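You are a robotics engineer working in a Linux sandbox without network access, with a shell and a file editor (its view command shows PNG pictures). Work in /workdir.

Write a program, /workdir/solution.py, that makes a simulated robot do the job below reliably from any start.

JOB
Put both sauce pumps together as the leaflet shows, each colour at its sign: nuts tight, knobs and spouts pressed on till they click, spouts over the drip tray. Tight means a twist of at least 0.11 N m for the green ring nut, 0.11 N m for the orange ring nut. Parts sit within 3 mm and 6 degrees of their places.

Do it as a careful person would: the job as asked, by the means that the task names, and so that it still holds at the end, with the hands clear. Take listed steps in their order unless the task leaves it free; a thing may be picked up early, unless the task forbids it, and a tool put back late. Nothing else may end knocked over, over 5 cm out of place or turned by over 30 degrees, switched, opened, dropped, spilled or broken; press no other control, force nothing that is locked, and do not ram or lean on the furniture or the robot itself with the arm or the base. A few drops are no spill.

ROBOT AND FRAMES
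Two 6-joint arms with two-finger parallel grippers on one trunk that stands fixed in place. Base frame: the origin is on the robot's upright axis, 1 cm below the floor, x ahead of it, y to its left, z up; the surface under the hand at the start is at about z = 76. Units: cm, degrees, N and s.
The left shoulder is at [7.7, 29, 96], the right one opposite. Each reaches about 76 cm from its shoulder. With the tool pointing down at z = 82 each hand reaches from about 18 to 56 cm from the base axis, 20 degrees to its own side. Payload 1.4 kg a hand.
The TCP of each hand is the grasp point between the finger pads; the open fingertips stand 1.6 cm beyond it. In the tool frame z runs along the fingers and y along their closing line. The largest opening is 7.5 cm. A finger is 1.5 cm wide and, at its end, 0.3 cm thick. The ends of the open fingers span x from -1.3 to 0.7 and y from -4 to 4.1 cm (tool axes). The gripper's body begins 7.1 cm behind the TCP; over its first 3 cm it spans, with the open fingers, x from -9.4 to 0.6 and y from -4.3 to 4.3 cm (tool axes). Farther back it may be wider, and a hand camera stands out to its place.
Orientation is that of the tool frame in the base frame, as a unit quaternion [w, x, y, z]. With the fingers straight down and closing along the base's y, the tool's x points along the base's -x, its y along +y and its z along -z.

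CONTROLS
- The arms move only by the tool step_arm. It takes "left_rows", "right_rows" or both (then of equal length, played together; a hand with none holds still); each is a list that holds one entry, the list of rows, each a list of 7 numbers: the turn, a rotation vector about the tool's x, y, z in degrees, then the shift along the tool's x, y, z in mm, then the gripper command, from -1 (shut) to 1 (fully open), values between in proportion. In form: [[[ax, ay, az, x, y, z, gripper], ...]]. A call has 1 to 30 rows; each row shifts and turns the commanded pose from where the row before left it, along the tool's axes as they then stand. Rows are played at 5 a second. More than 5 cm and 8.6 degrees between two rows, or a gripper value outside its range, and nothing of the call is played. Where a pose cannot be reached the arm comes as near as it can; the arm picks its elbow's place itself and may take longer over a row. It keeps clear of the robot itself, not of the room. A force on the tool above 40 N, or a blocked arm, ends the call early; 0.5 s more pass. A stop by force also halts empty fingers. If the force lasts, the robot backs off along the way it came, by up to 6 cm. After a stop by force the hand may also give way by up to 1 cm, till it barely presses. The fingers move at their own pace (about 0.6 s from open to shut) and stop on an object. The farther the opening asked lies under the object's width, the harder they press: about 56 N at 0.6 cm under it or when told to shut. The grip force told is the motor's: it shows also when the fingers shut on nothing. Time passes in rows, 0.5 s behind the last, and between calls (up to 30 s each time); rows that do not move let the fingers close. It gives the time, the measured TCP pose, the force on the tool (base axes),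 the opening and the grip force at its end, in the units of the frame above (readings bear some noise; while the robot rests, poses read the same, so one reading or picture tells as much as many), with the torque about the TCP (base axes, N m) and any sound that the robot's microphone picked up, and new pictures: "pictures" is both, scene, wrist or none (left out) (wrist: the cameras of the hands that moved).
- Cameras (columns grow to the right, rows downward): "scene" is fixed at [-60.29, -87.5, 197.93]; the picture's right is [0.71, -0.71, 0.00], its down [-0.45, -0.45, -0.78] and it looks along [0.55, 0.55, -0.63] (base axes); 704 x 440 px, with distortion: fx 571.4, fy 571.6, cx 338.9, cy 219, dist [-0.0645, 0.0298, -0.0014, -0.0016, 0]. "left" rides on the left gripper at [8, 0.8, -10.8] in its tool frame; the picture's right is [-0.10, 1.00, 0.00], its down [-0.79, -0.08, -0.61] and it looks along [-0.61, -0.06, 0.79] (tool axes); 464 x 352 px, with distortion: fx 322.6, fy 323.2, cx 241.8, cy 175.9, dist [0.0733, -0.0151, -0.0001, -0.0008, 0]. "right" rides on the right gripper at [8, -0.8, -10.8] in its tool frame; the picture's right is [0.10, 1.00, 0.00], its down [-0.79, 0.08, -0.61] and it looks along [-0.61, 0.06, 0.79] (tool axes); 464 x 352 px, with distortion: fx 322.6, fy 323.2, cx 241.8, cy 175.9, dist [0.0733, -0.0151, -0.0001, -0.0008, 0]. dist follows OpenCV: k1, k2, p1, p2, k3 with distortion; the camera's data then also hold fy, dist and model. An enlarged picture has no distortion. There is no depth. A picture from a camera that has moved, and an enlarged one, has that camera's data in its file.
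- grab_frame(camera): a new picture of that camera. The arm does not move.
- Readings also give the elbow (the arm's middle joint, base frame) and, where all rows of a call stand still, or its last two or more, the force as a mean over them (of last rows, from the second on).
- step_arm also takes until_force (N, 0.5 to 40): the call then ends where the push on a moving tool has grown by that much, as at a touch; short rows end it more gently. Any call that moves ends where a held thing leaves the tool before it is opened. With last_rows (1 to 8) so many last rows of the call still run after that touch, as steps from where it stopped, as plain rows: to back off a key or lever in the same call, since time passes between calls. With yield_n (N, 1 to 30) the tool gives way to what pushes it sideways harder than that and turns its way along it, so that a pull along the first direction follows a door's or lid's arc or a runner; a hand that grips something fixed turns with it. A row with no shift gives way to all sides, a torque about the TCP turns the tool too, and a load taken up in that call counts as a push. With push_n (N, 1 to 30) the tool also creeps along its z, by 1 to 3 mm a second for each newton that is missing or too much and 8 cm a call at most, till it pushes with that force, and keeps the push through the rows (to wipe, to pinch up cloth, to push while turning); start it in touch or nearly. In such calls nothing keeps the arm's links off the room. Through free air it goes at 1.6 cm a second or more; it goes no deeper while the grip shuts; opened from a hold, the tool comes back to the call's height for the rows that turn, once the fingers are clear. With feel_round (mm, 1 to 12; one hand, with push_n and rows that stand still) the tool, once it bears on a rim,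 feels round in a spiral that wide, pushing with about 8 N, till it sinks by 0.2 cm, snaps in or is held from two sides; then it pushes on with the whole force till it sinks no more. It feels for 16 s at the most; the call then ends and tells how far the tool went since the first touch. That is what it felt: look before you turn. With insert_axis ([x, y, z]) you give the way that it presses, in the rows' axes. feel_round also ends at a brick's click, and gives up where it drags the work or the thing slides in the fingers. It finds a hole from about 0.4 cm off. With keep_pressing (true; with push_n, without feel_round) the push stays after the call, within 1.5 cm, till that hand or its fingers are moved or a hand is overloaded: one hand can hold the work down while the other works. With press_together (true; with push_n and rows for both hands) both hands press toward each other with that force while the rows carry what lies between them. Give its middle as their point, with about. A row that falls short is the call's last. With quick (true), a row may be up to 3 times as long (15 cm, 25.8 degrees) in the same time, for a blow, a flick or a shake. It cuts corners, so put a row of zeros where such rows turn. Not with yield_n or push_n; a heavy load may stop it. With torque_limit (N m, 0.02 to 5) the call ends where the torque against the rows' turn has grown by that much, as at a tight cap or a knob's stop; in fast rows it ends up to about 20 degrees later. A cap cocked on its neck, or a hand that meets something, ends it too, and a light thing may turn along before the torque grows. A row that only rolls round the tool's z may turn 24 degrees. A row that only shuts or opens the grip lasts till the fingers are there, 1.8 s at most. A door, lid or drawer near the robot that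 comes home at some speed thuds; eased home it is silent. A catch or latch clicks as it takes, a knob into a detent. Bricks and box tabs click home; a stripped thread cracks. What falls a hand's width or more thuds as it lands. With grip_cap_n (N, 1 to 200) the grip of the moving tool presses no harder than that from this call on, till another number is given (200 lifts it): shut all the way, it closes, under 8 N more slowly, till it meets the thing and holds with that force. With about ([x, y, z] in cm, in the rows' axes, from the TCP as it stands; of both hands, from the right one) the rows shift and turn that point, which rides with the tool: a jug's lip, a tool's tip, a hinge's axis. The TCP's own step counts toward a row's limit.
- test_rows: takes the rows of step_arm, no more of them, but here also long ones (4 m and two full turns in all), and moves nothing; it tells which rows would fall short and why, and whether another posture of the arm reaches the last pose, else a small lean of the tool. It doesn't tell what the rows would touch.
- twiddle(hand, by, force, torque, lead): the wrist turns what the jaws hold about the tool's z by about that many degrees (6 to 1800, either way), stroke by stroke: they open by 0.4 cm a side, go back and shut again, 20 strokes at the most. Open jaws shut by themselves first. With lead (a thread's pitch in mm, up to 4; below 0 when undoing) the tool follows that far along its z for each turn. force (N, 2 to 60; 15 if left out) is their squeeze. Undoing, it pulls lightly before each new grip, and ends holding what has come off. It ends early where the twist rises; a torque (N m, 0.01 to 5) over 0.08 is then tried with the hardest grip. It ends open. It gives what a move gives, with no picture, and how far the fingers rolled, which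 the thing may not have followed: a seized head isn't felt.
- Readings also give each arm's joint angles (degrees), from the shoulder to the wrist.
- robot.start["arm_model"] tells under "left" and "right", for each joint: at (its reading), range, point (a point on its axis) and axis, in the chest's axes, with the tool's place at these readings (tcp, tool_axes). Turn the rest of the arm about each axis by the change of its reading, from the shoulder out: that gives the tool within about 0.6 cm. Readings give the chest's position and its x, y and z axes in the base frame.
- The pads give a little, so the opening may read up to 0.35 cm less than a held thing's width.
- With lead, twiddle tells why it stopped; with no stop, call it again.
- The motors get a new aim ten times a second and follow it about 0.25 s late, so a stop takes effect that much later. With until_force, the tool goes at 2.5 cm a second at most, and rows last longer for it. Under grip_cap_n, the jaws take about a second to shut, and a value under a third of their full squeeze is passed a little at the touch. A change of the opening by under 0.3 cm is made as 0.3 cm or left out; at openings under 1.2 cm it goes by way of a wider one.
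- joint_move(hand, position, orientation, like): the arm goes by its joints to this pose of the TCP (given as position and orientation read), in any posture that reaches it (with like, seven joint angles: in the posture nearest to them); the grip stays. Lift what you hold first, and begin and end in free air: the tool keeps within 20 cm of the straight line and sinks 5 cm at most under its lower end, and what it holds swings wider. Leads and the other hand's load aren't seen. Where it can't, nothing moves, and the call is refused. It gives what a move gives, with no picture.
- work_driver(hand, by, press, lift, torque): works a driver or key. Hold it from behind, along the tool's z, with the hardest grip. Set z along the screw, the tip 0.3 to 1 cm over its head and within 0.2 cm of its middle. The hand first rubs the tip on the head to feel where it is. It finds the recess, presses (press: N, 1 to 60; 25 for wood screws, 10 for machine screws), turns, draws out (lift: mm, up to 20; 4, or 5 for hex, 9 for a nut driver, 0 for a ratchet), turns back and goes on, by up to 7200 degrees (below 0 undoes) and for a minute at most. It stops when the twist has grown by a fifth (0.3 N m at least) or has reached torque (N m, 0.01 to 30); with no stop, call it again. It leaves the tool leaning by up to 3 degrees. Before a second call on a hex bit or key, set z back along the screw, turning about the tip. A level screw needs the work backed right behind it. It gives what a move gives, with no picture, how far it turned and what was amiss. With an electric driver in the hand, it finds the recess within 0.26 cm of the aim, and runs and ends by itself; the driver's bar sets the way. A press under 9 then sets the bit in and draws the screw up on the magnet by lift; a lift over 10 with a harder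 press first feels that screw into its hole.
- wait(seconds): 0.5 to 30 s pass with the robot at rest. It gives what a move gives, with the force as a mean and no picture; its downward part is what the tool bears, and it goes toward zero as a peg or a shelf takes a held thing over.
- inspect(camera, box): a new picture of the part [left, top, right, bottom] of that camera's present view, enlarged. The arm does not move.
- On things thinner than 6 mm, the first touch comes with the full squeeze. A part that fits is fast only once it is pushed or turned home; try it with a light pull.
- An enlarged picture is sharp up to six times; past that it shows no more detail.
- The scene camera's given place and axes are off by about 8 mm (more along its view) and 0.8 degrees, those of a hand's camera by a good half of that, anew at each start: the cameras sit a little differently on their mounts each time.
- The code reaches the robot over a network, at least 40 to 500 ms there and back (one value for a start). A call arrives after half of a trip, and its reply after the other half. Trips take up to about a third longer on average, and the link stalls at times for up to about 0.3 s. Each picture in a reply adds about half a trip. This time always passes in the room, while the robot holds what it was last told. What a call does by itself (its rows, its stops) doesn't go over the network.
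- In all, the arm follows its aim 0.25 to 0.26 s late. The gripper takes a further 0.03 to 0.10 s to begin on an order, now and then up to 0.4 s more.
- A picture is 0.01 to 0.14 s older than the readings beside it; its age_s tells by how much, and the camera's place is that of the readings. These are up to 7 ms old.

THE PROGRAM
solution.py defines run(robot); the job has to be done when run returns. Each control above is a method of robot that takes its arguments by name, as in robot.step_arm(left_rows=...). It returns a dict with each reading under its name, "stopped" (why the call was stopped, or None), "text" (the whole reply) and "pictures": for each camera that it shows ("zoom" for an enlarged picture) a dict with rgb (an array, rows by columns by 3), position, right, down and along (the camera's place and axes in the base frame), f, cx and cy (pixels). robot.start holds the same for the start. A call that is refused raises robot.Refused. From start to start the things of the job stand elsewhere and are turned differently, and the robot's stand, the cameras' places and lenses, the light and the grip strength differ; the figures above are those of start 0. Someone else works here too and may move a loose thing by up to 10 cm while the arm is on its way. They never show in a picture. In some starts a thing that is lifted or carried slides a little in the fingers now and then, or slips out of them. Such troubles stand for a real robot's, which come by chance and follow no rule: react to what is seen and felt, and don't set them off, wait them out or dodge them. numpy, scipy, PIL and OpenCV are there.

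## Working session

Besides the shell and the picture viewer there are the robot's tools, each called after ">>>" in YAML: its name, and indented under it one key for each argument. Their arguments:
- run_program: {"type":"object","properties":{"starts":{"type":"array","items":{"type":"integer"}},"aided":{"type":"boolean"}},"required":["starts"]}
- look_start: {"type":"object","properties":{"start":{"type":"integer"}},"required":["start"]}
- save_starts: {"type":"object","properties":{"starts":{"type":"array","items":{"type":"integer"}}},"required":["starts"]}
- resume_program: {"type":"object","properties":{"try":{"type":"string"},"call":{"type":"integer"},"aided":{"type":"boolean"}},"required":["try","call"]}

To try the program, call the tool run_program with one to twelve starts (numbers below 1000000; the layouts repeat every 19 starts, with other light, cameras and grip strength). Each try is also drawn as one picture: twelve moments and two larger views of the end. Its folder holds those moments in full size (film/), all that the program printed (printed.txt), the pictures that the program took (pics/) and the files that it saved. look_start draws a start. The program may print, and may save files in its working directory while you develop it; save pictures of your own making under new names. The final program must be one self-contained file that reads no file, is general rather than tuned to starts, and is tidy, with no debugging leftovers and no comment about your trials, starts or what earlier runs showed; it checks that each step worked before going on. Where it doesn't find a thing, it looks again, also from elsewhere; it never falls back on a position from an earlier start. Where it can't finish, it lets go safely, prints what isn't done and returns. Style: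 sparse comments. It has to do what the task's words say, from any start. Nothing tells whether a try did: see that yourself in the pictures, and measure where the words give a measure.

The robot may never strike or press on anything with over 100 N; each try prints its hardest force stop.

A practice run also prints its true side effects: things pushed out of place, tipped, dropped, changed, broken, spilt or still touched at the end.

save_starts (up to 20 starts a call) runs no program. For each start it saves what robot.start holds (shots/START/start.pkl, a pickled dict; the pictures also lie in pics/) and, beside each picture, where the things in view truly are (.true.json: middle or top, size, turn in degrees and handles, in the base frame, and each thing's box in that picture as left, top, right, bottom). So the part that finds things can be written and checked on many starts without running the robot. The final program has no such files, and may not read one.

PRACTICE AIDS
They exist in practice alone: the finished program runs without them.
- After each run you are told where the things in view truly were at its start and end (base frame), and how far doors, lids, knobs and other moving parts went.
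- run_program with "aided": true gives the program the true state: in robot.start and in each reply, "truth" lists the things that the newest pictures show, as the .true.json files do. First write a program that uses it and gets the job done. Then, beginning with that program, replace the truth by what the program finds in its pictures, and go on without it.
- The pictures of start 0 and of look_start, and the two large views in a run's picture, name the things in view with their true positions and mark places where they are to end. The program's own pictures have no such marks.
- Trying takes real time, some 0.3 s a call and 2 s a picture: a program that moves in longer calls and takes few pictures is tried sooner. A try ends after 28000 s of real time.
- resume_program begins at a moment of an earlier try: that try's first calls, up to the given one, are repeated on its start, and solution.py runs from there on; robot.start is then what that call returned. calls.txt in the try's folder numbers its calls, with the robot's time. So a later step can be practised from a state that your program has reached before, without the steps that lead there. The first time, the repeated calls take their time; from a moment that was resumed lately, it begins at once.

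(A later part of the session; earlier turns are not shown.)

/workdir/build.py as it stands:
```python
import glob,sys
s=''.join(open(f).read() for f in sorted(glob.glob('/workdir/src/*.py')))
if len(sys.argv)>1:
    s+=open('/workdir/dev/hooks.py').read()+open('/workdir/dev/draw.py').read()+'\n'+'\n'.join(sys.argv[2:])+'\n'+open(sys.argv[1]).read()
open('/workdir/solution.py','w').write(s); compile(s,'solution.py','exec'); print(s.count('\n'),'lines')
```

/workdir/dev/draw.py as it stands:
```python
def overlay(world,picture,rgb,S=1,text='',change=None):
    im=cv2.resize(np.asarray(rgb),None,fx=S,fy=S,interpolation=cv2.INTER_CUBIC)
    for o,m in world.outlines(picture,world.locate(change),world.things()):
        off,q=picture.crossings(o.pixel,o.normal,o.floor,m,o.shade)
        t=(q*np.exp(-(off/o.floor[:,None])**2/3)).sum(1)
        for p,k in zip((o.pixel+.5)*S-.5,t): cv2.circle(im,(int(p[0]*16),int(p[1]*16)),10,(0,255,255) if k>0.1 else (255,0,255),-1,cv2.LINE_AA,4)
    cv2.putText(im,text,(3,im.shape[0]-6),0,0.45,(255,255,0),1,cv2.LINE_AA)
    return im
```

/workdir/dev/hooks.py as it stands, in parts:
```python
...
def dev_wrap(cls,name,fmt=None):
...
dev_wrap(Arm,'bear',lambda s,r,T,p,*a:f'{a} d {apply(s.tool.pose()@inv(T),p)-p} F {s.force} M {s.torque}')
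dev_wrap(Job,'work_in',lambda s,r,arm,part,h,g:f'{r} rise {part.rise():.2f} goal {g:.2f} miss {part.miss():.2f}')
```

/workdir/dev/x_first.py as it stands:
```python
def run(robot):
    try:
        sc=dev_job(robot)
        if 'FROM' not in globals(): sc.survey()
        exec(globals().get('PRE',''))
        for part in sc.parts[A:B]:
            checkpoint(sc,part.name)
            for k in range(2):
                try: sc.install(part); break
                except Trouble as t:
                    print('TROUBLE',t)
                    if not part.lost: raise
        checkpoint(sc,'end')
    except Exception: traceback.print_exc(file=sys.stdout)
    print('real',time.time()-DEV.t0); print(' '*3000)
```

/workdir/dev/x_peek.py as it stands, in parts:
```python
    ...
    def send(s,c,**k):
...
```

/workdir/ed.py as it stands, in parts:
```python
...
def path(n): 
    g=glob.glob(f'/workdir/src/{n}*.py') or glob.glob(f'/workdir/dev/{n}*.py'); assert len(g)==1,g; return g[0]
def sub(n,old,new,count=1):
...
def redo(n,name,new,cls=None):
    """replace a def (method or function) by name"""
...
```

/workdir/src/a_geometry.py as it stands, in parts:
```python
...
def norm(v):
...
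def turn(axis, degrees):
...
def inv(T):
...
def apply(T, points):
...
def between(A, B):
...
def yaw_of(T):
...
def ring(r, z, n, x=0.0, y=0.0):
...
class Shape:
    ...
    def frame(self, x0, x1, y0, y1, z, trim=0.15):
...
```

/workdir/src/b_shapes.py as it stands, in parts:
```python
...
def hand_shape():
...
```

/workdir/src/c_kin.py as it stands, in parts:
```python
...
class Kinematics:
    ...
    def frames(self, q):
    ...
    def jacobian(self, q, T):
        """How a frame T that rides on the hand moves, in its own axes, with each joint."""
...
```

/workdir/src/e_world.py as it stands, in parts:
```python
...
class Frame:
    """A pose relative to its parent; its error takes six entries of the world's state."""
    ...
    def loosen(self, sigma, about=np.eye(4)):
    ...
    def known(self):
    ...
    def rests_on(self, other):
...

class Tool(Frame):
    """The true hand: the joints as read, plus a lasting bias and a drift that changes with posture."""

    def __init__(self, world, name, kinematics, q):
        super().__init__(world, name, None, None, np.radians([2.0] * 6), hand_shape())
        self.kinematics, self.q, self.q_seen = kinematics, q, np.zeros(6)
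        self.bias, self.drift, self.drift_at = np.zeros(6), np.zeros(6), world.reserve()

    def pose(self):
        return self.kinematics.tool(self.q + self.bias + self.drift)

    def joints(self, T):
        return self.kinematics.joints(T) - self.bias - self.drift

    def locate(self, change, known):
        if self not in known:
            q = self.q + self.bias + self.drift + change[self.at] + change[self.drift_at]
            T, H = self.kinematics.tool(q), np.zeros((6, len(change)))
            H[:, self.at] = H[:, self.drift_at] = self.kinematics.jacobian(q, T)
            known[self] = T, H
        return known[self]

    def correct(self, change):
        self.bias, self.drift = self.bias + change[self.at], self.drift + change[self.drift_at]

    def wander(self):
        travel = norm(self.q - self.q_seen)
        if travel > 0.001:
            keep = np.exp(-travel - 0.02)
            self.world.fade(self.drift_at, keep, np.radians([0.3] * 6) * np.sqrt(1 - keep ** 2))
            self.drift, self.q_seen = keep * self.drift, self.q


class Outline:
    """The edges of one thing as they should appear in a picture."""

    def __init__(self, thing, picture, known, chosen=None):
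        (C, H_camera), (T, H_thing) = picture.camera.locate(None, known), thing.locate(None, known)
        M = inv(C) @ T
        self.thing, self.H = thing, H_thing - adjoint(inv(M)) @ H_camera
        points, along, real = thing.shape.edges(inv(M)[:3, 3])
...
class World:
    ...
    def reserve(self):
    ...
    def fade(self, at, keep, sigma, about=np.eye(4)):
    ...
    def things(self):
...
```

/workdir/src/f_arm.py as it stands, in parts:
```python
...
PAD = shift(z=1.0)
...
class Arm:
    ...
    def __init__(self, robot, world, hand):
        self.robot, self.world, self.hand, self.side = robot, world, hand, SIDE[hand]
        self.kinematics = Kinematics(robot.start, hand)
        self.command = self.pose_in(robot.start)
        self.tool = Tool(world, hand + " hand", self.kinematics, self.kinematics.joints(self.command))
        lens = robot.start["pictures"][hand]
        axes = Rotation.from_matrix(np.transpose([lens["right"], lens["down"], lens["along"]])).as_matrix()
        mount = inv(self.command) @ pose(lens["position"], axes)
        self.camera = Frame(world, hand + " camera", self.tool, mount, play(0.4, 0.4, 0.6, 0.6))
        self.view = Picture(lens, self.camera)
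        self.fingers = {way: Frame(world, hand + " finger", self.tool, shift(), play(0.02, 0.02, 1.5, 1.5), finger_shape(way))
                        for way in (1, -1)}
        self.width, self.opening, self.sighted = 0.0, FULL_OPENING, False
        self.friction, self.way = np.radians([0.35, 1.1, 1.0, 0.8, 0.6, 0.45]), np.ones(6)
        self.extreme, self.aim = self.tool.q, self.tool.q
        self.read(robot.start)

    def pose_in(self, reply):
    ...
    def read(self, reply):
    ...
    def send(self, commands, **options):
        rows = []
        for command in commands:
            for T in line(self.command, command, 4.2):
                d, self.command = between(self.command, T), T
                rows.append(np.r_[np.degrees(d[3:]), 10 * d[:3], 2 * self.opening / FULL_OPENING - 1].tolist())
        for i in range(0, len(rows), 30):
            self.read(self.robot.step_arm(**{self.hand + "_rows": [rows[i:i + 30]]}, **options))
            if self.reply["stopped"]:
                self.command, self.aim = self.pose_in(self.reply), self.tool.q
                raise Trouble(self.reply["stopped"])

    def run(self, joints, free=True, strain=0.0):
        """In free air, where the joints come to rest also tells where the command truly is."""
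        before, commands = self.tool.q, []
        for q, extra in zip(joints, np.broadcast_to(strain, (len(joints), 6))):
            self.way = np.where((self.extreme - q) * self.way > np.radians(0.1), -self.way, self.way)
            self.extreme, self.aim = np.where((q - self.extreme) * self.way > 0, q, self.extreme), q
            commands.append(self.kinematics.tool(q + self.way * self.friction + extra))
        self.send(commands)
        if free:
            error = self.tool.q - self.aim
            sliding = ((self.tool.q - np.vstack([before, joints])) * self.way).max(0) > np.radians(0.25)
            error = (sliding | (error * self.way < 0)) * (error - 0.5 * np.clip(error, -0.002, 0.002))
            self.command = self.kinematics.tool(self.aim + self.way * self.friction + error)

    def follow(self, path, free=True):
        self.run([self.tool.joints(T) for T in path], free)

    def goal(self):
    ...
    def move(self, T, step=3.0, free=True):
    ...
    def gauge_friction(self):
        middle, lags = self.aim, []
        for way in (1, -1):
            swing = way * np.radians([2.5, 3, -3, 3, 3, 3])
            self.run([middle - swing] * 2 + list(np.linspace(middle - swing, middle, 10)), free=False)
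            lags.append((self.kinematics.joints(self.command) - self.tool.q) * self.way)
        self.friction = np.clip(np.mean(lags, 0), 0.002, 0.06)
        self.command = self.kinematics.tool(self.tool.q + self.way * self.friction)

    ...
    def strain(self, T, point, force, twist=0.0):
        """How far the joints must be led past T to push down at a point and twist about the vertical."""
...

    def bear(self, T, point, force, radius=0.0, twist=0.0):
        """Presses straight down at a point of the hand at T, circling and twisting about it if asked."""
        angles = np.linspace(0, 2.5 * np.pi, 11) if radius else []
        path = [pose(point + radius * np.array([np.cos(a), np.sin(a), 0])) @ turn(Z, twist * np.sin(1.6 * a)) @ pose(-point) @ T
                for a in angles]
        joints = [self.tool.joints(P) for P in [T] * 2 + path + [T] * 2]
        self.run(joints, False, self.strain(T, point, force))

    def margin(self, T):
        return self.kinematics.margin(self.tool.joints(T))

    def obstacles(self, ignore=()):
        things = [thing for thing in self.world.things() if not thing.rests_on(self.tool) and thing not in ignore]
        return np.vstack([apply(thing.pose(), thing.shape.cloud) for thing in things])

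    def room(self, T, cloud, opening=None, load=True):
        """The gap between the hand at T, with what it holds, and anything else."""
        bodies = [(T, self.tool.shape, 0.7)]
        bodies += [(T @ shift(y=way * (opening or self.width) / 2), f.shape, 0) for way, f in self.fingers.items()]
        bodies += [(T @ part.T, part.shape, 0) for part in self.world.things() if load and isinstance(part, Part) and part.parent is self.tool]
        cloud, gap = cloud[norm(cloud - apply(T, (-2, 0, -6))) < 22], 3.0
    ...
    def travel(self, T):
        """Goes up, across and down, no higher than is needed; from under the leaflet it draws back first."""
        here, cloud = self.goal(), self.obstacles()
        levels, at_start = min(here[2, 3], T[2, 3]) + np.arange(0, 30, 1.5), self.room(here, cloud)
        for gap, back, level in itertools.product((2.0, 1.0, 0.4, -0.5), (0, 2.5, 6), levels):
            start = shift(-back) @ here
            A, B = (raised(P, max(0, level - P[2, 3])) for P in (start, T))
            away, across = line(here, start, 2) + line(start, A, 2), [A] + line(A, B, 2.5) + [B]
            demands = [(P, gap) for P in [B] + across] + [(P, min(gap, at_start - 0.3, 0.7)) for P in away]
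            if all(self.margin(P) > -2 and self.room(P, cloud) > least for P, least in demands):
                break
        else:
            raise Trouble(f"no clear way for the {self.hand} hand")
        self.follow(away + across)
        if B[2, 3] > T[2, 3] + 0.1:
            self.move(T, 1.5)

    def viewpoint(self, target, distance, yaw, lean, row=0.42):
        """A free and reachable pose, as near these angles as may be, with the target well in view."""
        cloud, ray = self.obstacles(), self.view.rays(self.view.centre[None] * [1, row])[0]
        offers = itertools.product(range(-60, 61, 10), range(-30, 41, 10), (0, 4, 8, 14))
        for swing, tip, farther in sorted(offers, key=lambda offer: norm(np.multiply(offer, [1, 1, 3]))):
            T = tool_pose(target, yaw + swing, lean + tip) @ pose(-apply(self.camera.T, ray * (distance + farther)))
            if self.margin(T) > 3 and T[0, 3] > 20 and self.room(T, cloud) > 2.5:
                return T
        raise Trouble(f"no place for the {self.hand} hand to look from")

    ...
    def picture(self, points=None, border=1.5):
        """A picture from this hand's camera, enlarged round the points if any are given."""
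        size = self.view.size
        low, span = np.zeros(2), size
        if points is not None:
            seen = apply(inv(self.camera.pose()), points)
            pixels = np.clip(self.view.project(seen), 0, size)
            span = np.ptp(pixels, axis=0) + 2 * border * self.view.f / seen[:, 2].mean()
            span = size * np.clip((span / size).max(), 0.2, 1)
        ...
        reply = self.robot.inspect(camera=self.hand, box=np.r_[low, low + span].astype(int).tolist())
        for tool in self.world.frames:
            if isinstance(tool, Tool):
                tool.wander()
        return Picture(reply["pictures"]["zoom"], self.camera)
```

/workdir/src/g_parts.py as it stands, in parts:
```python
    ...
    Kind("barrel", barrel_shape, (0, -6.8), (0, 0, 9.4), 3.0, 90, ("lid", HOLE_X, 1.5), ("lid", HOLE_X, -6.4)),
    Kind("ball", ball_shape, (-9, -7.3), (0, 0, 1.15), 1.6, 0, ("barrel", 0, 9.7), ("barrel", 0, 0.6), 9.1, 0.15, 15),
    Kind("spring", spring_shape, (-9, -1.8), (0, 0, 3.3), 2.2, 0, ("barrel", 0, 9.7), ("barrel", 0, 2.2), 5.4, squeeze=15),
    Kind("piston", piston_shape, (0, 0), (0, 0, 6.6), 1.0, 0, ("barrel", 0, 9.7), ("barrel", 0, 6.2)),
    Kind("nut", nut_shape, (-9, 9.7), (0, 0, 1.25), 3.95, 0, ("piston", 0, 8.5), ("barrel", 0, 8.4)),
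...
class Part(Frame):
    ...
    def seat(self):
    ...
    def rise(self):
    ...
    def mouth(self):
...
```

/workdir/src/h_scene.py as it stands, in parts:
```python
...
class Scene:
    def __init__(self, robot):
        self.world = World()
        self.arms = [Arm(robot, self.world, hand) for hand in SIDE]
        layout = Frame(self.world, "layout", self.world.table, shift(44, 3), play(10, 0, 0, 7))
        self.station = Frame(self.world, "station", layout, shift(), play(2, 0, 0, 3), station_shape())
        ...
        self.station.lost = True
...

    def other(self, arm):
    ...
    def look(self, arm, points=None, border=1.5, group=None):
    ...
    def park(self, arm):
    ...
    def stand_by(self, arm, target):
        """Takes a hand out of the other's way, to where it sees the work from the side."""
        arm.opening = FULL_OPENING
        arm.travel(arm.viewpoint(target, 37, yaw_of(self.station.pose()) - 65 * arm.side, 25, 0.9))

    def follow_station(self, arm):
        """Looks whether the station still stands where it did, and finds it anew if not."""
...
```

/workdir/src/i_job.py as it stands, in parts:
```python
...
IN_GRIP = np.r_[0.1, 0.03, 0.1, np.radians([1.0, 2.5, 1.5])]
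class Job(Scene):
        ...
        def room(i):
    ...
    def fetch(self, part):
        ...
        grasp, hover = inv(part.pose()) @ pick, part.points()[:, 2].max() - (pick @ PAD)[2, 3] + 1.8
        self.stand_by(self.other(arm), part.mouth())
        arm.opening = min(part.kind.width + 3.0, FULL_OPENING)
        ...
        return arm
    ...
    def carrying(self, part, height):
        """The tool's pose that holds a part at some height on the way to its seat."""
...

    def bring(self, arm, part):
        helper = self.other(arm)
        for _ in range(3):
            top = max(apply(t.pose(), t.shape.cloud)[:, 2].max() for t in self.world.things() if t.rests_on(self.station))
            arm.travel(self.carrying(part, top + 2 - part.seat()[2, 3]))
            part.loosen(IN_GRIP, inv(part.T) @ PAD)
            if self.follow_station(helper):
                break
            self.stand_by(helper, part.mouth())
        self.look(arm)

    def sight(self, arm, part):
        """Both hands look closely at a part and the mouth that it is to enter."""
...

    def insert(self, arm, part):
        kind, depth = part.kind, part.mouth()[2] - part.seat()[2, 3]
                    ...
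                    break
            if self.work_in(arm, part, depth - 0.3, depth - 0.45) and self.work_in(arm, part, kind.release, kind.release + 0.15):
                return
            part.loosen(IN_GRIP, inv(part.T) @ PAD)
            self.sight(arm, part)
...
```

```bash
cd /workdir && cat > /tmp/e.py <<'E'
import sys; sys.path.insert(0,'/workdir')
from ed import *
redo('e_w','Tool','''
class Tool(Frame):
    """The true hand: the joints as read, plus a lasting bias and a drift with posture, less the backlash."""

    def __init__(self, world, name, kinematics, q):
        super().__init__(world, name, None, None, np.radians([2.0] * 6), hand_shape())
        self.kinematics, self.q, self.q_seen, self.way = kinematics, q, np.zeros(6), np.ones(6)
        self.bias, self.drift, self.backlash = np.zeros((3, 6))
        self.drift_at, self.backlash_at = world.reserve(), world.reserve()
        world.fade(self.backlash_at, 0, np.radians([0.15] * 6))

    def links(self):
        return self.q - self.way * self.backlash

    def pose(self):
        return self.kinematics.tool(self.links() + self.bias + self.drift)

    def joints(self, T):
        return self.kinematics.joints(T) - self.bias - self.drift

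    def locate(self, change, known):
        if self not in known:
            q = self.links() + self.bias + self.drift + change[self.at] + change[self.drift_at] - self.way * change[self.backlash_at]
            T, H = self.kinematics.tool(q), np.zeros((6, len(change)))
            J = self.kinematics.jacobian(q, T)
            H[:, self.at], H[:, self.drift_at], H[:, self.backlash_at] = J, J, -J * self.way
            known[self] = T, H
        return known[self]

    def correct(self, change):
        self.bias, self.drift = self.bias + change[self.at], self.drift + change[self.drift_at]
        self.backlash = self.backlash + change[self.backlash_at]

    def wander(self):
        travel = norm(self.q - self.q_seen)
        if travel > 0.001:
            keep = np.exp(-travel - 0.03)
            self.world.fade(self.drift_at, keep, np.radians([0.3] * 6) * np.sqrt(1 - keep ** 2))
            self.drift, self.q_seen = keep * self.drift, self.q
''')
sub('f_arm','''        self.friction, self.way = np.radians([0.35, 1.1, 1.0, 0.8, 0.6, 0.45]), np.ones(6)
''','''        self.friction, self.partner = np.radians([0.3, 0.7, 0.7, 0.7, 0.6, 0.4]), None
''')
redo('f_arm','run','''
    def run(self, joints, free=True, strain=0.0):
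        """In free air, where the joints come to rest also tells where the command truly is."""
        tool, before, commands = self.tool, self.tool.links(), []
        for q, extra in zip(joints, np.broadcast_to(strain, (len(joints), 6))):
            tool.way = np.where((self.extreme - q) * tool.way > np.radians(0.1), -tool.way, tool.way)
            self.extreme, self.aim = np.where((q - self.extreme) * tool.way > 0, q, self.extreme), q
            commands.append(self.led(q + extra))
        self.send(commands)
        if free:
            error = tool.links() - self.aim
            sliding = ((tool.links() - np.vstack([before, joints])) * tool.way).max(0) > np.radians(0.25)
            self.command = self.led(self.aim + (sliding | (error * tool.way < 0)) * (error - 0.5 * np.clip(error, -0.003, 0.003)))

    def led(self, q):
        return self.kinematics.tool(q + self.tool.way * (self.friction + self.tool.backlash))
''')
sub('f_arm','self.tool.q) * self.way)','self.tool.q) * self.tool.way)')
sub('f_arm','self.command = self.kinematics.tool(self.tool.q + self.way * self.friction)','self.command = self.led(self.tool.links())')
sub('f_arm','''            if self.reply["stopped"]:''','''            if norm(between(self.partner.pose_in(self.reply), self.partner.pose_in(self.partner.reply))) > 0.08:
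                self.partner.read(self.reply)
            if self.reply["stopped"]:''')
redo('f_arm','margin','''
    def margin(self, T):
        return self.kinematics.margin(self.tool.joints(T))

    def bones(self, q):
        ends = [frame[:3, 3] for frame in self.kinematics.frames(q)[2:5]] + list(apply(self.kinematics.tool(q), [(4, 0, -12), (0, 0, -3)]))
        return np.vstack([np.linspace(a, b, 8) for a, b in zip(ends, ends[1:])])

    def apart(self, T):
        """Whether this arm, with its hand at T, keeps well away from the other."""
        return norm(self.bones(self.tool.joints(T))[:, None] - self.partner.bones(self.partner.tool.q)).min()
''')
sub('f_arm','"""Whether this arm, with its hand at T, keeps well away from the other."""','"""How far this arm, with its hand at T, is from the other."""')
sub('f_arm','if all(self.margin(P) > -2 and self.room(P, cloud) > least for','if all(self.margin(P) > -2 and self.apart(P) > 19 and self.room(P, cloud) > least for')
sub('f_arm','T[0, 3] > 20 and self.room','T[0, 3] > 20 and self.apart(T) > 23 and self.room')
sub('f_arm','''        for tool in self.world.frames:
            if isinstance(tool, Tool):
                tool.wander()
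''','''        self.tool.wander()
        self.partner.tool.wander()
''')
redo('f_arm','bear','''
    def bear(self, T, point, force, radius=0.0, twist=0.0):
        """Presses straight down at a point of the hand at T, rubbing round and twisting about it if asked."""
        circle = ring(radius, 0, 8)
        rub = [*circle, *(k * circle[i] for i in (0, 2) for k in (1, 0.3, -0.3, -1))] if radius else []
        path = [pose(point + step) @ turn(Z, twist * np.sin(1.2 * i)) @ pose(-point) @ T for i, step in enumerate(rub)]
        self.run([self.tool.joints(P) for P in [T] * 2 + path + [T] * 2], False, self.strain(T, point, force))
''')
redo('h_s','other','')
for f in('h_s','i_job'): sub(f,'self.other(arm)','arm.partner',0)
sub('h_s','''        layout = Frame(''','''        self.arms[0].partner, self.arms[1].partner = self.arms[::-1]
        layout = Frame(''')
sub('h_s','viewpoint(target, 37, yaw_of(self.station.pose()) - 65','viewpoint(target, 39, yaw_of(self.station.pose()) - 68')
sub('i_job','''        self.stand_by(arm.partner, part.mouth())
        arm.opening''','''        self.park(arm.partner)
        arm.opening''')
redo('i_job','bring','''
    def bring(self, arm, part):
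        for _ in range(3):
            top = max(apply(t.pose(), t.shape.cloud)[:, 2].max() for t in self.world.things() if t.rests_on(self.station))
            arm.travel(self.carrying(part, top + 2 - part.seat()[2, 3]))
            part.loosen(IN_GRIP, inv(part.T) @ PAD)
            self.stand_by(arm.partner, part.mouth())
            if self.follow_station(arm.partner):
                break
            self.park(arm.partner)
        self.look(arm)
''')
redo('i_job','work_in','''
    def work_in(self, arm, part, goal):
        """Lowers a part, then presses lightly and rubs ever more widely, till it has sunk to a height over its seat."""
        arm.move(self.carrying(part, goal - 0.4), 0.3, free=False)
        for radius in (0, 0.2, 0.35, 0.5):
            if part.rise() < goal:
                break
            T = self.carrying(part, part.rise() - 0.6)
            arm.bear(T, (T @ part.T)[:3, 3], 1.8, radius, 6 * radius * bool(part.kind.period))
        return part.rise() < goal
''')
sub('i_job','''            if self.work_in(arm, part, depth - 0.3, depth - 0.45) and self.work_in(arm, part, kind.release, kind.release + 0.15):
                return
''','''            if self.lower(arm, part, depth):
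                return
''')
sub('i_job','''    def insert(self''','''    def lower(self, arm, part, depth):
        if part.kind.name != "ball" and not self.work_in(arm, part, depth - 0.3):
            return False
        if part.kind.release:
            arm.move(self.carrying(part, part.kind.release), 0.3, free=False)
            return True
        return self.work_in(arm, part, 0.15)

    def insert(self''')
sub('g_p','("barrel", 0, 0.6), 9.1','("barrel", 0, 0.6), 8.9'); sub('g_p','("barrel", 0, 2.2), 5.4','("barrel", 0, 2.2), 6.0'); sub('g_p','("barrel", 0, 6.2)','("barrel", 0, 6.4)')
sub('hooks',"dev_wrap(Job,'work_in',lambda s,r,arm,part,h,g:","dev_wrap(Job,'work_in',lambda s,r,arm,part,g:")
E
python3 /tmp/e.py; python3 build.py dev/x_first.py 'A,B=0,14'
```

```text
1541 lines
```

>>> run_program:
  starts: [0,1]
  aided: true

```text
start 0: the program ran to its end; ended at 528 s after 223 calls; force stops 0; side effects: none; picture: runs/017_start0/film.png
truly, at the start (base frame, cm): sauce station middle [35.5, 2.5, 78.3], turned -94.0 degrees; sauce jar middle [46.8, 19.9, 80.7], turned -92.0 degrees; green jar lid middle [47.1, 30.4, 77.9], turned -92.0 degrees; green pump barrel middle [34.7, 18.3, 81.3], turned -92.0 degrees; valve ball middle [27.9, 15.5, 77.3], turned 8.0 degrees; pump spring middle [25.9, 23.6, 78.5], turned -92.0 degrees; green piston middle [35.0, 25.1, 80.7], turned -92.0 degrees; portion collar middle [26.1, 29.1, 77.3], turned -92.0 degrees; sauce jar middle [45.6, -15.4, 80.7], turned -92.0 degrees; orange jar lid middle [45.2, -25.9, 77.9], turned -92.0 degrees; orange pump barrel middle [33.6, -13.0, 81.3], turned -92.0 degrees; valve ball middle [27.2, -11.5, 77.3], turned 23.0 degrees; orange piston middle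 [33.4, -19.8, 80.7], turned -92.0 degrees; portion collar middle [24.3, -23.2, 77.3], turned -92.0 degrees; green ring nut middle [26.3, 35.1, 77.3], turned -92.0 degrees; green pump knob middle [31.6, 30.5, 77.7], turned -92.0 degrees
truly, at the end (base frame, cm): sauce station middle [35.5, 2.5, 78.3], turned -94.0 degrees; sauce jar middle [39.3, 7.1, 81.0], turned -94.0 degrees; green jar lid middle [39.4, 7.2, 86.0], turned -94.0 degrees; green pump barrel middle [41.6, 7.1, 83.1], turned -94.0 degrees; valve ball middle [27.9, 15.5, 77.3], turned 8.0 degrees; pump spring middle [25.9, 23.6, 78.5], turned -92.0 degrees; green piston middle [35.0, 25.1, 80.7], turned -92.0 degrees; portion collar middle [26.1, 29.1, 77.3], turned -92.0 degrees; sauce jar middle [38.6, -2.6, 81.0], turned -94.0 degrees; orange jar lid middle [38.6, -2.7, 86.0], turned -94.0 degrees; orange pump barrel middle [40.7, -2.9, 83.1], turned -94.0 degrees; orange piston middle [33.4, -19.8, 80.7], turned -92.0 degrees; portion collar middle [24.3, -23.2, 77.3], turned -92.0 degrees; green ring nut middle [26.3, 35.1, 77.3], turned -92.0 degrees; green pump knob middle [31.6, 30.5, 77.7], turned -92.0 degrees; green spout middle [35.2, 35.5, 79.7], turned -92.0 degrees

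start 1: the program ran to its end; ended at 842 s after 407 calls; force stops 0; side effects: pumps rod tartare is still touched; picture: runs/017_start1/film.png
truly, at the start (base frame, cm): sauce station middle [45.5, 3.3, 77.1], turned -94.0 degrees; sauce jar middle [55.2, 20.5, 79.5], turned -92.0 degrees; green jar lid middle [55.6, 31.0, 76.7], turned -92.0 degrees; green pump barrel middle [43.1, 19.0, 80.1], turned -92.0 degrees; valve ball middle [32.3, 3.0, 75.6], turned -157.0 degrees; pump spring middle [34.3, 24.4, 77.3], turned -92.0 degrees; green piston middle [43.4, 25.8, 79.5], turned -92.0 degrees; portion collar middle [34.6, 29.9, 76.1], turned -92.0 degrees; sauce jar middle [53.8, -14.9, 79.5], turned -94.0 degrees; orange jar lid middle [53.2, -25.4, 76.7], turned -94.0 degrees; orange pump barrel middle [42.0, -12.2, 80.1], turned -94.0 degrees; valve ball middle [36.6, -10.7, 76.1], turned -99.0 degrees; pump spring middle [32.7, -16.6, 77.3], turned -94.0 degrees; orange piston middle [41.6, -19.0, 79.5], turned -94.0 degrees; portion collar middle [32.3, -22.1, 76.1], turned -94.0 degrees; green ring nut middle [34.8, 35.9, 76.1], turned -92.0 degrees
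truly, at the end (base frame, cm): sauce station middle [45.5, 3.3, 77.1], turned -94.0 degrees; sauce jar middle [49.2, 7.9, 79.8], turned -94.0 degrees; green jar lid middle [49.3, 7.9, 84.8], turned -93.0 degrees; green pump barrel middle [51.5, 7.9, 82.4], turned -78.0 degrees; valve ball middle [51.5, 7.8, 78.9], turned -125.0 degrees; pump spring middle [51.4, 7.8, 81.9], turned -91.0 degrees; green piston middle [51.5, 7.6, 92.5], turned -123.0 degrees; portion collar middle [34.6, 30.0, 76.1], turned -93.0 degrees; sauce jar middle [48.7, -1.6, 79.8], turned -94.0 degrees; orange jar lid middle [48.6, -1.6, 84.8], turned -94.0 degrees; orange pump barrel middle [50.8, -1.8, 81.9], turned -92.0 degrees; valve ball middle [50.7, -1.8, 78.4], turned -104.0 degrees; orange piston middle [41.6, -19.0, 79.5], turned -94.0 degrees; portion collar middle [32.3, -22.1, 76.1], turned -94.0 degrees; green ring nut middle [34.8, 36.0, 76.2], turned -93.0 degrees; green pump knob middle [40.1, 31.3, 76.5], turned -93.0 degrees
```

```bash
cd /workdir && wc -l src/*.py dev/*.py && cat src/a_geometry.py src/b_shapes.py
```

```text
   243 src/a_geometry.py
   193 src/b_shapes.py
    55 src/c_kin.py
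    74 src/d_vision.py
   272 src/e_world.py
   204 src/f_arm.py
    79 src/g_parts.py
   175 src/h_scene.py
   142 src/i_job.py
   199 dev/a_geometry_old.py
    27 dev/armfit.py
   146 dev/ba.py
    45 dev/base0.py
     8 dev/draw.py
    16 dev/fake.py
    79 dev/hooks.py
    28 dev/kin0.py
    10 dev/lib.py
    17 dev/replay.py
    80 dev/shapes_fit.py
    43 dev/t1.py
    57 dev/t2.py
    23 dev/x_desc.py
    15 dev/x_first.py
    14 dev/x_peek.py
    17 dev/x_survey.py
  2261 total
"""Puts both sauce pumps together, guided by the two hand cameras."""
import collections
import dataclasses
import functools
import itertools

import cv2
import numpy as np
from scipy.spatial import ConvexHull
from scipy.spatial.transform import Rotation

X, Y, Z = np.eye(3)
SIDE = {"left": 1, "right": -1}
ANY, SHINY, GREY, BROWN, GREEN, ORANGE = range(6)
CHROMA = np.array([[np.nan, np.nan], [np.nan, np.nan], [0.08, -0.13], [0.33, -0.38], [-0.55, -0.7], [0.72, -0.7]])


# ---------------------------------------------------------------- poses (4 x 4, cm)

def norm(v):
    return np.linalg.norm(v, axis=-1)


def unit(v):
    v = np.asarray(v, float)
    return v / np.maximum(norm(v), 1e-9)[..., None]


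def pose(p=(0, 0, 0), R=None):
    T = np.eye(4)
    T[:3, 3] = p
    if R is not None:
        T[:3, :3] = R
    return T


def shift(x=0.0, y=0.0, z=0.0):
    return pose((x, y, z))


def exp_rot(w):
    return cv2.Rodrigues(np.array(w, float))[0]


def log_rot(R):
    return Rotation.from_matrix(R).as_rotvec()


def turn(axis, degrees):
    return pose(R=exp_rot(np.radians(degrees) * axis))


def inv(T):
    return pose(-T[:3, :3].T @ T[:3, 3], T[:3, :3].T)


def apply(T, points):
    return np.asarray(points, float) @ T[:3, :3].T + T[:3, 3]


def nudged(T, d):
    """T shifted by d[:3] and turned by d[3:] (radians), in its own axes."""
    return T @ pose(d[:3], exp_rot(d[3:]))


def between(A, B):
    D = inv(A) @ B
    return np.r_[D[:3, 3], log_rot(D[:3, :3])]


def adjoint(T):
    R = T[:3, :3]
    return np.block([[R, np.cross(T[:3, 3], R.T).T], [np.zeros((3, 3)), R]])


def play(xy=0.0, z=0.0, tilt=0.0, yaw=0.0):
    """Standard deviations of a pose."""
    return np.r_[xy, xy, z, np.radians([tilt, tilt, yaw])]


def yaw_of(T):
    return np.degrees(np.arctan2(T[1, 0], T[0, 0]))


def tilt_of(T):
    return np.degrees(np.arccos(np.clip(T[2, 2], -1, 1)))


def wrap(angle, period=360.0):
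    return (angle + period / 2) % period - period / 2


def ring(r, z, n, x=0.0, y=0.0):
    a = 2 * np.pi * (np.arange(n) + 0.5) / n
    return np.c_[x + r * np.cos(a), y + r * np.sin(a), np.full(n, z)]


def corners(x0, x1, y0, y1, z):
    return np.array([[x0, y0, z], [x1, y0, z], [x1, y1, z], [x0, y1, z]], float)


# ---------------------------------------------------------------- shapes

class Solid:
    """A convex body, kept as the planes of its faces."""

    def __init__(self, points, material=ANY):
        self.points, self.material = np.array(points, float), material
        hull = ConvexHull(self.points)
        low, high = self.points.min(0), self.points.max(0)
        bounds = np.r_[np.c_[np.eye(3), -high], np.c_[-np.eye(3), low]]
        self.planes = np.unique(np.r_[hull.equations, bounds].round(5), axis=0)
        self.faces = self.points[hull.simplices]
        self.centre, self.radius = (low + high) / 2, norm(high - low) / 2

    def distance(self, points):
        return (points @ self.planes[:, :3].T + self.planes[:, 3]).max(-1)

    def depth(self, eye, rays, grow):
        """How far each ray goes before it meets the body."""
        depth = np.full(len(rays), np.inf)
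        way = self.centre - eye
        near = way @ way - (rays @ way) ** 2 < (self.radius + grow) ** 2
        if near.any():
            rate = rays[near] @ self.planes[:, :3].T + 1e-12
            t = (grow[near, None] - self.planes[:, :3] @ eye - self.planes[:, 3]) / rate
            enter, leave = np.where(rate < 0, t, 0).max(1), np.where(rate > 0, t, np.inf).min(1)
            depth[near] = np.where((enter > 3) & (enter < leave), enter, np.inf)
        return depth

    def surface(self, step):
        for a, b, c in self.faces:
            n = int(max(norm(b - a), norm(c - a)) / step) + 1
            i, j = np.nonzero(np.add.outer(range(n + 1), range(n + 1)) <= n)
            yield a + np.outer(i / n, b - a) + np.outer(j / n, c - a)


class Shape:
    """Edges to match in pictures, and solids for hiding and clearance.

    What is added takes on the present material, slack (how ill defined an edge
    is, in cm) and shade (1 where it is brighter inside the edge, -1 darker)."""

    def __init__(self, material=ANY, spacing=0.15):
        self.material, self.spacing, self.slack, self.shade = material, spacing, 0.02, 0
        self.samples, self.solids, self.curves = np.zeros((0, 12)), [], 0
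        self.fringe, self.floors = 0.0, []

    def cloud(self):
        points = np.vstack([patch for solid in self.solids for patch in solid.surface(0.7)])
        return points[np.unique(points // 0.5, axis=0, return_index=True)[1]]

    def add(self, points, along, radius=0.0, slope=0.0, side=0.0):
        rows = np.zeros((len(points), 12))
        rows[:, :3], rows[:, 3:6], rows[:, 6], rows[:, 7] = points, unit(along), radius, slope
        rows[:, 8:] = side, self.curves, self.slack, self.shade
        self.samples = np.r_[self.samples, rows]
        self.curves += 1

    def spread(self, a, b, trim):
        a, b = np.array(a, float), np.array(b, float)
        end = unit(b - a) * trim
        return np.linspace(a + end, b - end, max(2, int(norm(b - a) / self.spacing)))

    def line(self, a, b, trim=0.15):
        self.add(self.spread(a, b, trim), np.subtract(b, a))

    def frame(self, x0, x1, y0, y1, z, trim=0.15):
        c = corners(x0, x1, y0, y1, z)
        for i in range(4):
            self.line(c[i - 1], c[i], trim)

    def posts(self, x0, x1, y0, y1, z0, z1, trim=0.12):
        for a, b in zip(corners(x0, x1, y0, y1, z0), corners(x0, x1, y0, y1, z1)):
            self.line(a, b, trim)

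    def circle(self, r, z, x=0.0, y=0.0):
        n = max(24, int(2 * np.pi * r / 0.15))
        self.add(ring(r, z, n, x, y), np.cross(Z, ring(1, 0, n)))

    def hole(self, r, z, x=0.0):
        self.shade = -1
        self.circle(r, z, x)
        self.shade = 0

    def limbs(self, centres, along, radius, slope=0.0):
        for side in (1, -1):
            self.add(centres, along, radius, slope, side)

    def body(self, *points):
        self.solids.append(Solid(np.vstack(points), self.material))

    def box(self, x0, x1, y0, y1, z0, z1):
        self.body(corners(x0, x1, y0, y1, z0), corners(x0, x1, y0, y1, z1))

    def floor(self, x0, x1, y0, y1, z0, z1):
        self.box(x0, x1, y0, y1, z0, z1)
        self.floors.append(((x0, y0), (x1, y1), z1))

    def walls(self, x0, x1, y0, y1, z0, z1, thick, short=0.0):
        self.box(x0, x0 + thick, y0 + short, y1 - short, z0, z1)
        self.box(x1 - thick, x1, y0 + short, y1 - short, z0, z1)
        self.box(x0 + short, x1 - short, y0, y0 + thick, z0, z1)
        self.box(x0 + short, x1 - short, y1 - thick, y1, z0, z1)

    def cone(self, r0, z0, r1, z1, x=0.0, y=0.0, outline=True):
        self.body(ring(r0, z0, 16, x, y), ring(r1, z1, 16, x, y))
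        if outline:
            centres = self.spread((x, y, z0), (x, y, z1), 0.1)
            self.limbs(centres, Z, np.interp(centres[:, 2], [z0, z1], [r0, r1]), (r0 - r1) / (z1 - z0))

    def cylinder(self, r, z0, z1, x=0.0, y=0.0, outline=True):
        self.cone(r, z0, r, z1, x, y, outline)

    def edges(self, eye):
        """Points, tangents and a mask of the edges that exist as seen from eye."""
        s = self.samples
        points, along, radius, slope, side = s[:, :3], s[:, 3:6], s[:, 6:7], s[:, 7:8], s[:, 8:9]
        height = ((eye - points) * along).sum(1, keepdims=True)
        out = eye - points - height * along
        cos = (radius - slope * height) / np.maximum(norm(out), 1e-6)[:, None]
        real = np.abs(cos[:, 0]) < 0.98
        cos = np.clip(cos, -1, 1)
        normal = cos * unit(out) + side * np.sqrt(1 - cos ** 2) * np.cross(along, unit(out))
        return points + radius * normal, unit(along - slope * normal), real


class Sphere(Shape):
    def __init__(self, radius):
        super().__init__()
        self.radius = radius
        self.circle(radius, 0)
        for self.material, levels in ((ANY, (-80, -40, 0, 40)), (SHINY, (40, 60, 80))):
            self.body(*[ring(radius * np.cos(a), radius * (1 + np.sin(a)), 8) for a in np.radians(levels)])

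    def edges(self, eye):
        view = eye - self.radius * Z
        sin = self.radius / norm(view)
        u = unit(np.cross(view, [0.3, 0.9, -0.3]))
        axes = np.array([u, np.cross(unit(view), u), unit(view)])
        points = self.radius * (Z + sin * unit(view)) + np.sqrt(1 - sin ** 2) * self.samples[:, :3] @ axes
        return points, self.samples[:, 3:6] @ axes, np.ones(len(points), bool)


POCKET_X, POCKET_Y, HOLE_X, SOCKET_X = 3.4, 4.8, 2.2, -4.0


def station_shape():
    s = Shape(spacing=0.3)
    s.floor(-10.1, 10.1, -9.2, 9.2, 0, 0.85)
    s.floor(-9.4, -3.8, -8.6, 8.6, 0.85, 1.47)
    s.shade, bars = 1, 1.06 * np.arange(-7, 8)
    for way, end in ((1, -4.25), (-1, -8.85)):
        s.add([[end, y, 1.47] for y in bars], way * Y)
        s.add([[x, y - 0.165 * way, 1.47] for y in bars for x in (-8.3, -6.5, -4.8)], way * X)
    s.shade, s.slack = 0, 0.05
    for y, colour in ((POCKET_Y, GREEN), (-POCKET_Y, ORANGE)):
        pocket = POCKET_X - 6.5, POCKET_X + 6.5, y - 3.3, y + 3.3
        s.material = ANY
        s.walls(*pocket, 0.85, 4.5, 0.3)
        s.frame(*pocket, 4.5, 0.3)
        s.posts(*pocket, 0.85, 4.5, 0.4)
        s.material = colour
        s.box(-3.14, -3.1, y - 3, y + 3, 2.26, 4.26)
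        s.line((-3.14, y - 3, 2.26), (-3.14, y + 3, 2.26))
    return s


def stand_shape():
    s = Shape()
    s.body(corners(16.8, 20, -24, 24, 13.3), corners(16.8, 20, -24, 24, 15.5), corners(26, 27, -24, 24, 42))
    s.box(29, 30, -24, 24, 0, 13.3)
    return s


def tray_shape(side):
    s = Shape(BROWN, 0.6)
    for x, y, r, z in ((0, -6.8, 2.0, 1.2), (0, 0, 1.6, 1.0), (2.5, 10.4, 1.01, 2.4), (-9, -7.3, 1.02, 0.3)):
        s.cylinder(r, 0, z, x, side * y, z > 0.5)
        s.circle(r, z, x, side * y)
    outline = -14.0, 20.75, *sorted([-11.25 * side, 13.67 * side])
    s.slack = 0.1
    s.floor(*outline, -0.5, 0)
    s.walls(*outline, 0, 0.85, 0.4)
    s.frame(*outline, 0.85, 2)
    s.frame(*outline, -0.4, 2)
    return s


def jar_shape(colour):
    s = Shape(GREY, 0.25)
    s.walls(-6, 6, -2.8, 2.8, 0, 8.5, 0.3, 0.2)
    s.box(-5.8, 5.8, -2.6, 2.6, 0, 8.3)
    for foot in corners(-5.72, 5.72, -2.52, 2.52, 0):
        s.limbs(s.spread(foot, foot + 8.5 * Z, 0.4), Z, 0.28)
    s.shade = 1
    s.frame(-6, 6, -2.8, 2.8, 8.5, 0.4)
    s.shade = -1
    s.frame(-5.7, 5.7, -2.5, 2.5, 8.5, 0.3)
    s.shade, s.slack = 0, 0.06
    s.frame(-6, 6, -2.8, 2.8, 0.12, 0.5)
    return s


def lid_shape(colour):
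    s = Shape(colour)
    plate = -6.1, 6.1, -2.9, 2.9
    s.box(*plate, 0.72, 1.5)
    s.box(-5.5, 5.5, -2.3, 2.3, 0, 0.72)
    s.frame(*plate, 0.72)
    s.frame(*plate, 1.5)
    s.posts(*plate, 0.72, 1.5)
    s.hole(1.56, 1.5, HOLE_X)
    for x in (HOLE_X - 2.4, HOLE_X + 2.1):
        s.box(x, x + 0.3, -2, 2, 1.5, 1.9)
    s.cylinder(1.18, 1.5, 2.8, SOCKET_X)
    s.circle(1.18, 1.5, SOCKET_X)
    s.circle(1.18, 2.8, SOCKET_X)
    return s


def barrel_shape(colour):
    s = Shape()
    s.cylinder(1.5, 0.3, 7.9)
    s.material = colour
    s.box(-2, 2, -2, 2, 7.9, 8.32)
    s.frame(-2, 2, -2, 2, 7.9)
    s.frame(-2, 2, -2, 2, 8.32)
    s.cylinder(1.49, 8.32, 9.68)
    s.circle(1.49, 8.32)
    s.circle(1.49, 9.68)
    s.hole(1.18, 9.68)
    return s


def ball_shape(colour):
    return Sphere(0.8)


def spring_shape(colour):
    s = Shape()
    s.slack = 0.04
    s.cylinder(1.07, 0, 4.0)
    s.slack = 0.12
    for z in np.linspace(0.05, 3.95, 5):
        s.circle(1.07, z)
    return s


def piston_shape(colour):
    s = Shape(colour)
    s.cylinder(1.12, 0.2, 1.1)
    s.circle(1.12, 1.1)
    s.material = ANY
    s.cylinder(0.5, 1.3, 8.35)
    s.cone(0.5, 8.35, 0.35, 8.5, outline=False)
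    s.circle(0.5, 8.35)
    s.circle(0.35, 8.5)
    return s


def nut_shape(colour):
    s = Shape(colour)
    s.hole(0.54, 1.7)
    s.slack = 0.04
    s.cylinder(1.95, 0, 1.7)
    s.circle(1.95, 0.08)
    s.circle(1.95, 1.66)
    return s


def collar_shape(colour):
    s = Shape(GREY)
    s.cylinder(1.1, 0, 1.6)
    s.circle(1.1, 0.08)
    s.shade = 1
    s.circle(1.1, 1.6)
    s.hole(0.62, 1.6)
    return s


def knob_shape(colour):
    s = Shape(colour)
    s.cylinder(1.69, 0.2, 1.93)
    s.circle(1.69, 0.24)
    s.circle(1.69, 1.93)
    arc = np.linspace(0.05, 0.52, 12)
    radii, heights = 3.27 * np.sin(arc), 3.27 * np.cos(arc) - 0.87
    s.limbs(np.outer(heights, Z), Z, radii, 1 / np.tan(arc))
    s.body(ring(1.69, 1.93, 16), ring(1.1, 2.21, 16), ring(0.4, 2.37, 16))
    return s


def spout_shape(colour):
    s = Shape()
    s.cylinder(0.58, 0.3, 4.55)
    s.limbs(s.spread((-1.08, 0, 5.6), (-3.92, 0, 5.6), 0), X, 0.58)
    s.body(ring(0.58, -1.08, 12, 5.6)[:, ::-1], ring(0.58, -3.92, 12, 5.6)[:, ::-1])
    arc = np.linspace(0.1, np.pi / 2 - 0.1, 8)
    for x, way in ((-1.08, 1), (-3.92, -1)):
        out, along = np.c_[way * np.cos(arc), 0 * arc, np.sin(arc)], np.c_[-way * np.sin(arc), 0 * arc, np.cos(arc)]
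        s.limbs([x, 0, 4.52] + 1.08 * out, along, 0.58)
        s.body(ring(0.55, x, 12, 5.6)[:, ::-1], ring(0.55, 4.55, 12, x + 1.08 * way))
    s.material = colour
    s.cylinder(0.69, 3.76, 4.62, -5)
    s.cone(0.42, 3.17, 0.69, 3.76, -5)
    s.circle(0.69, 4.62, -5)
    s.circle(0.42, 3.17, -5)
    return s


def finger_shape(side):
    def section(x0, x1, thick, z):
        return corners(x0, x1, 0, side * thick, z)

    s = Shape()
    s.body(section(-0.75, 0.65, 0.3, 1.6), section(-4.1, 0.8, 0.8, -2.1))
    s.body(section(-4.1, 0.8, 0.8, -2.1), section(-7.2, 0.9, 1.8, -4.7))
    s.body(section(-7.2, 0.9, 1.8, -4.7), section(-9.3, 0.9, 2.1, -5.4), section(-9.3, 0.9, 2.4, -6.4))
    s.shade, s.fringe = -side, 0.3
    outline = np.array([[0.76, 0.64, -1.1], [0.65, 0.26, 1.6], [0.65, 0, 1.6], [-0.75, 0, 1.6], [-2.4, 0.05, -0.2]])
    for a, b in zip(outline * [1, side, 1], outline[1:] * [1, side, 1]):
        s.line(a, b, 0.1)
    return s


def hand_shape():
    s = Shape()
    s.fringe = 0.5
    s.box(-9.4, 0.8, -4.3, 4.3, -8.2, -6.2)
    s.cylinder(3.0, -15, -8.2, -4.4, outline=False)
    s.box(-2, 8, -1.8, 1.8, -13, -11.4)
    s.body(ring(1.6, -2, 8, 8.8, -11.6)[:, [0, 2, 1]], ring(1.6, 2, 8, 8.8, -11.6)[:, [0, 2, 1]])
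    s.cylinder(7.0, -20, -14.5, -4.4, outline=False)
    return s
```

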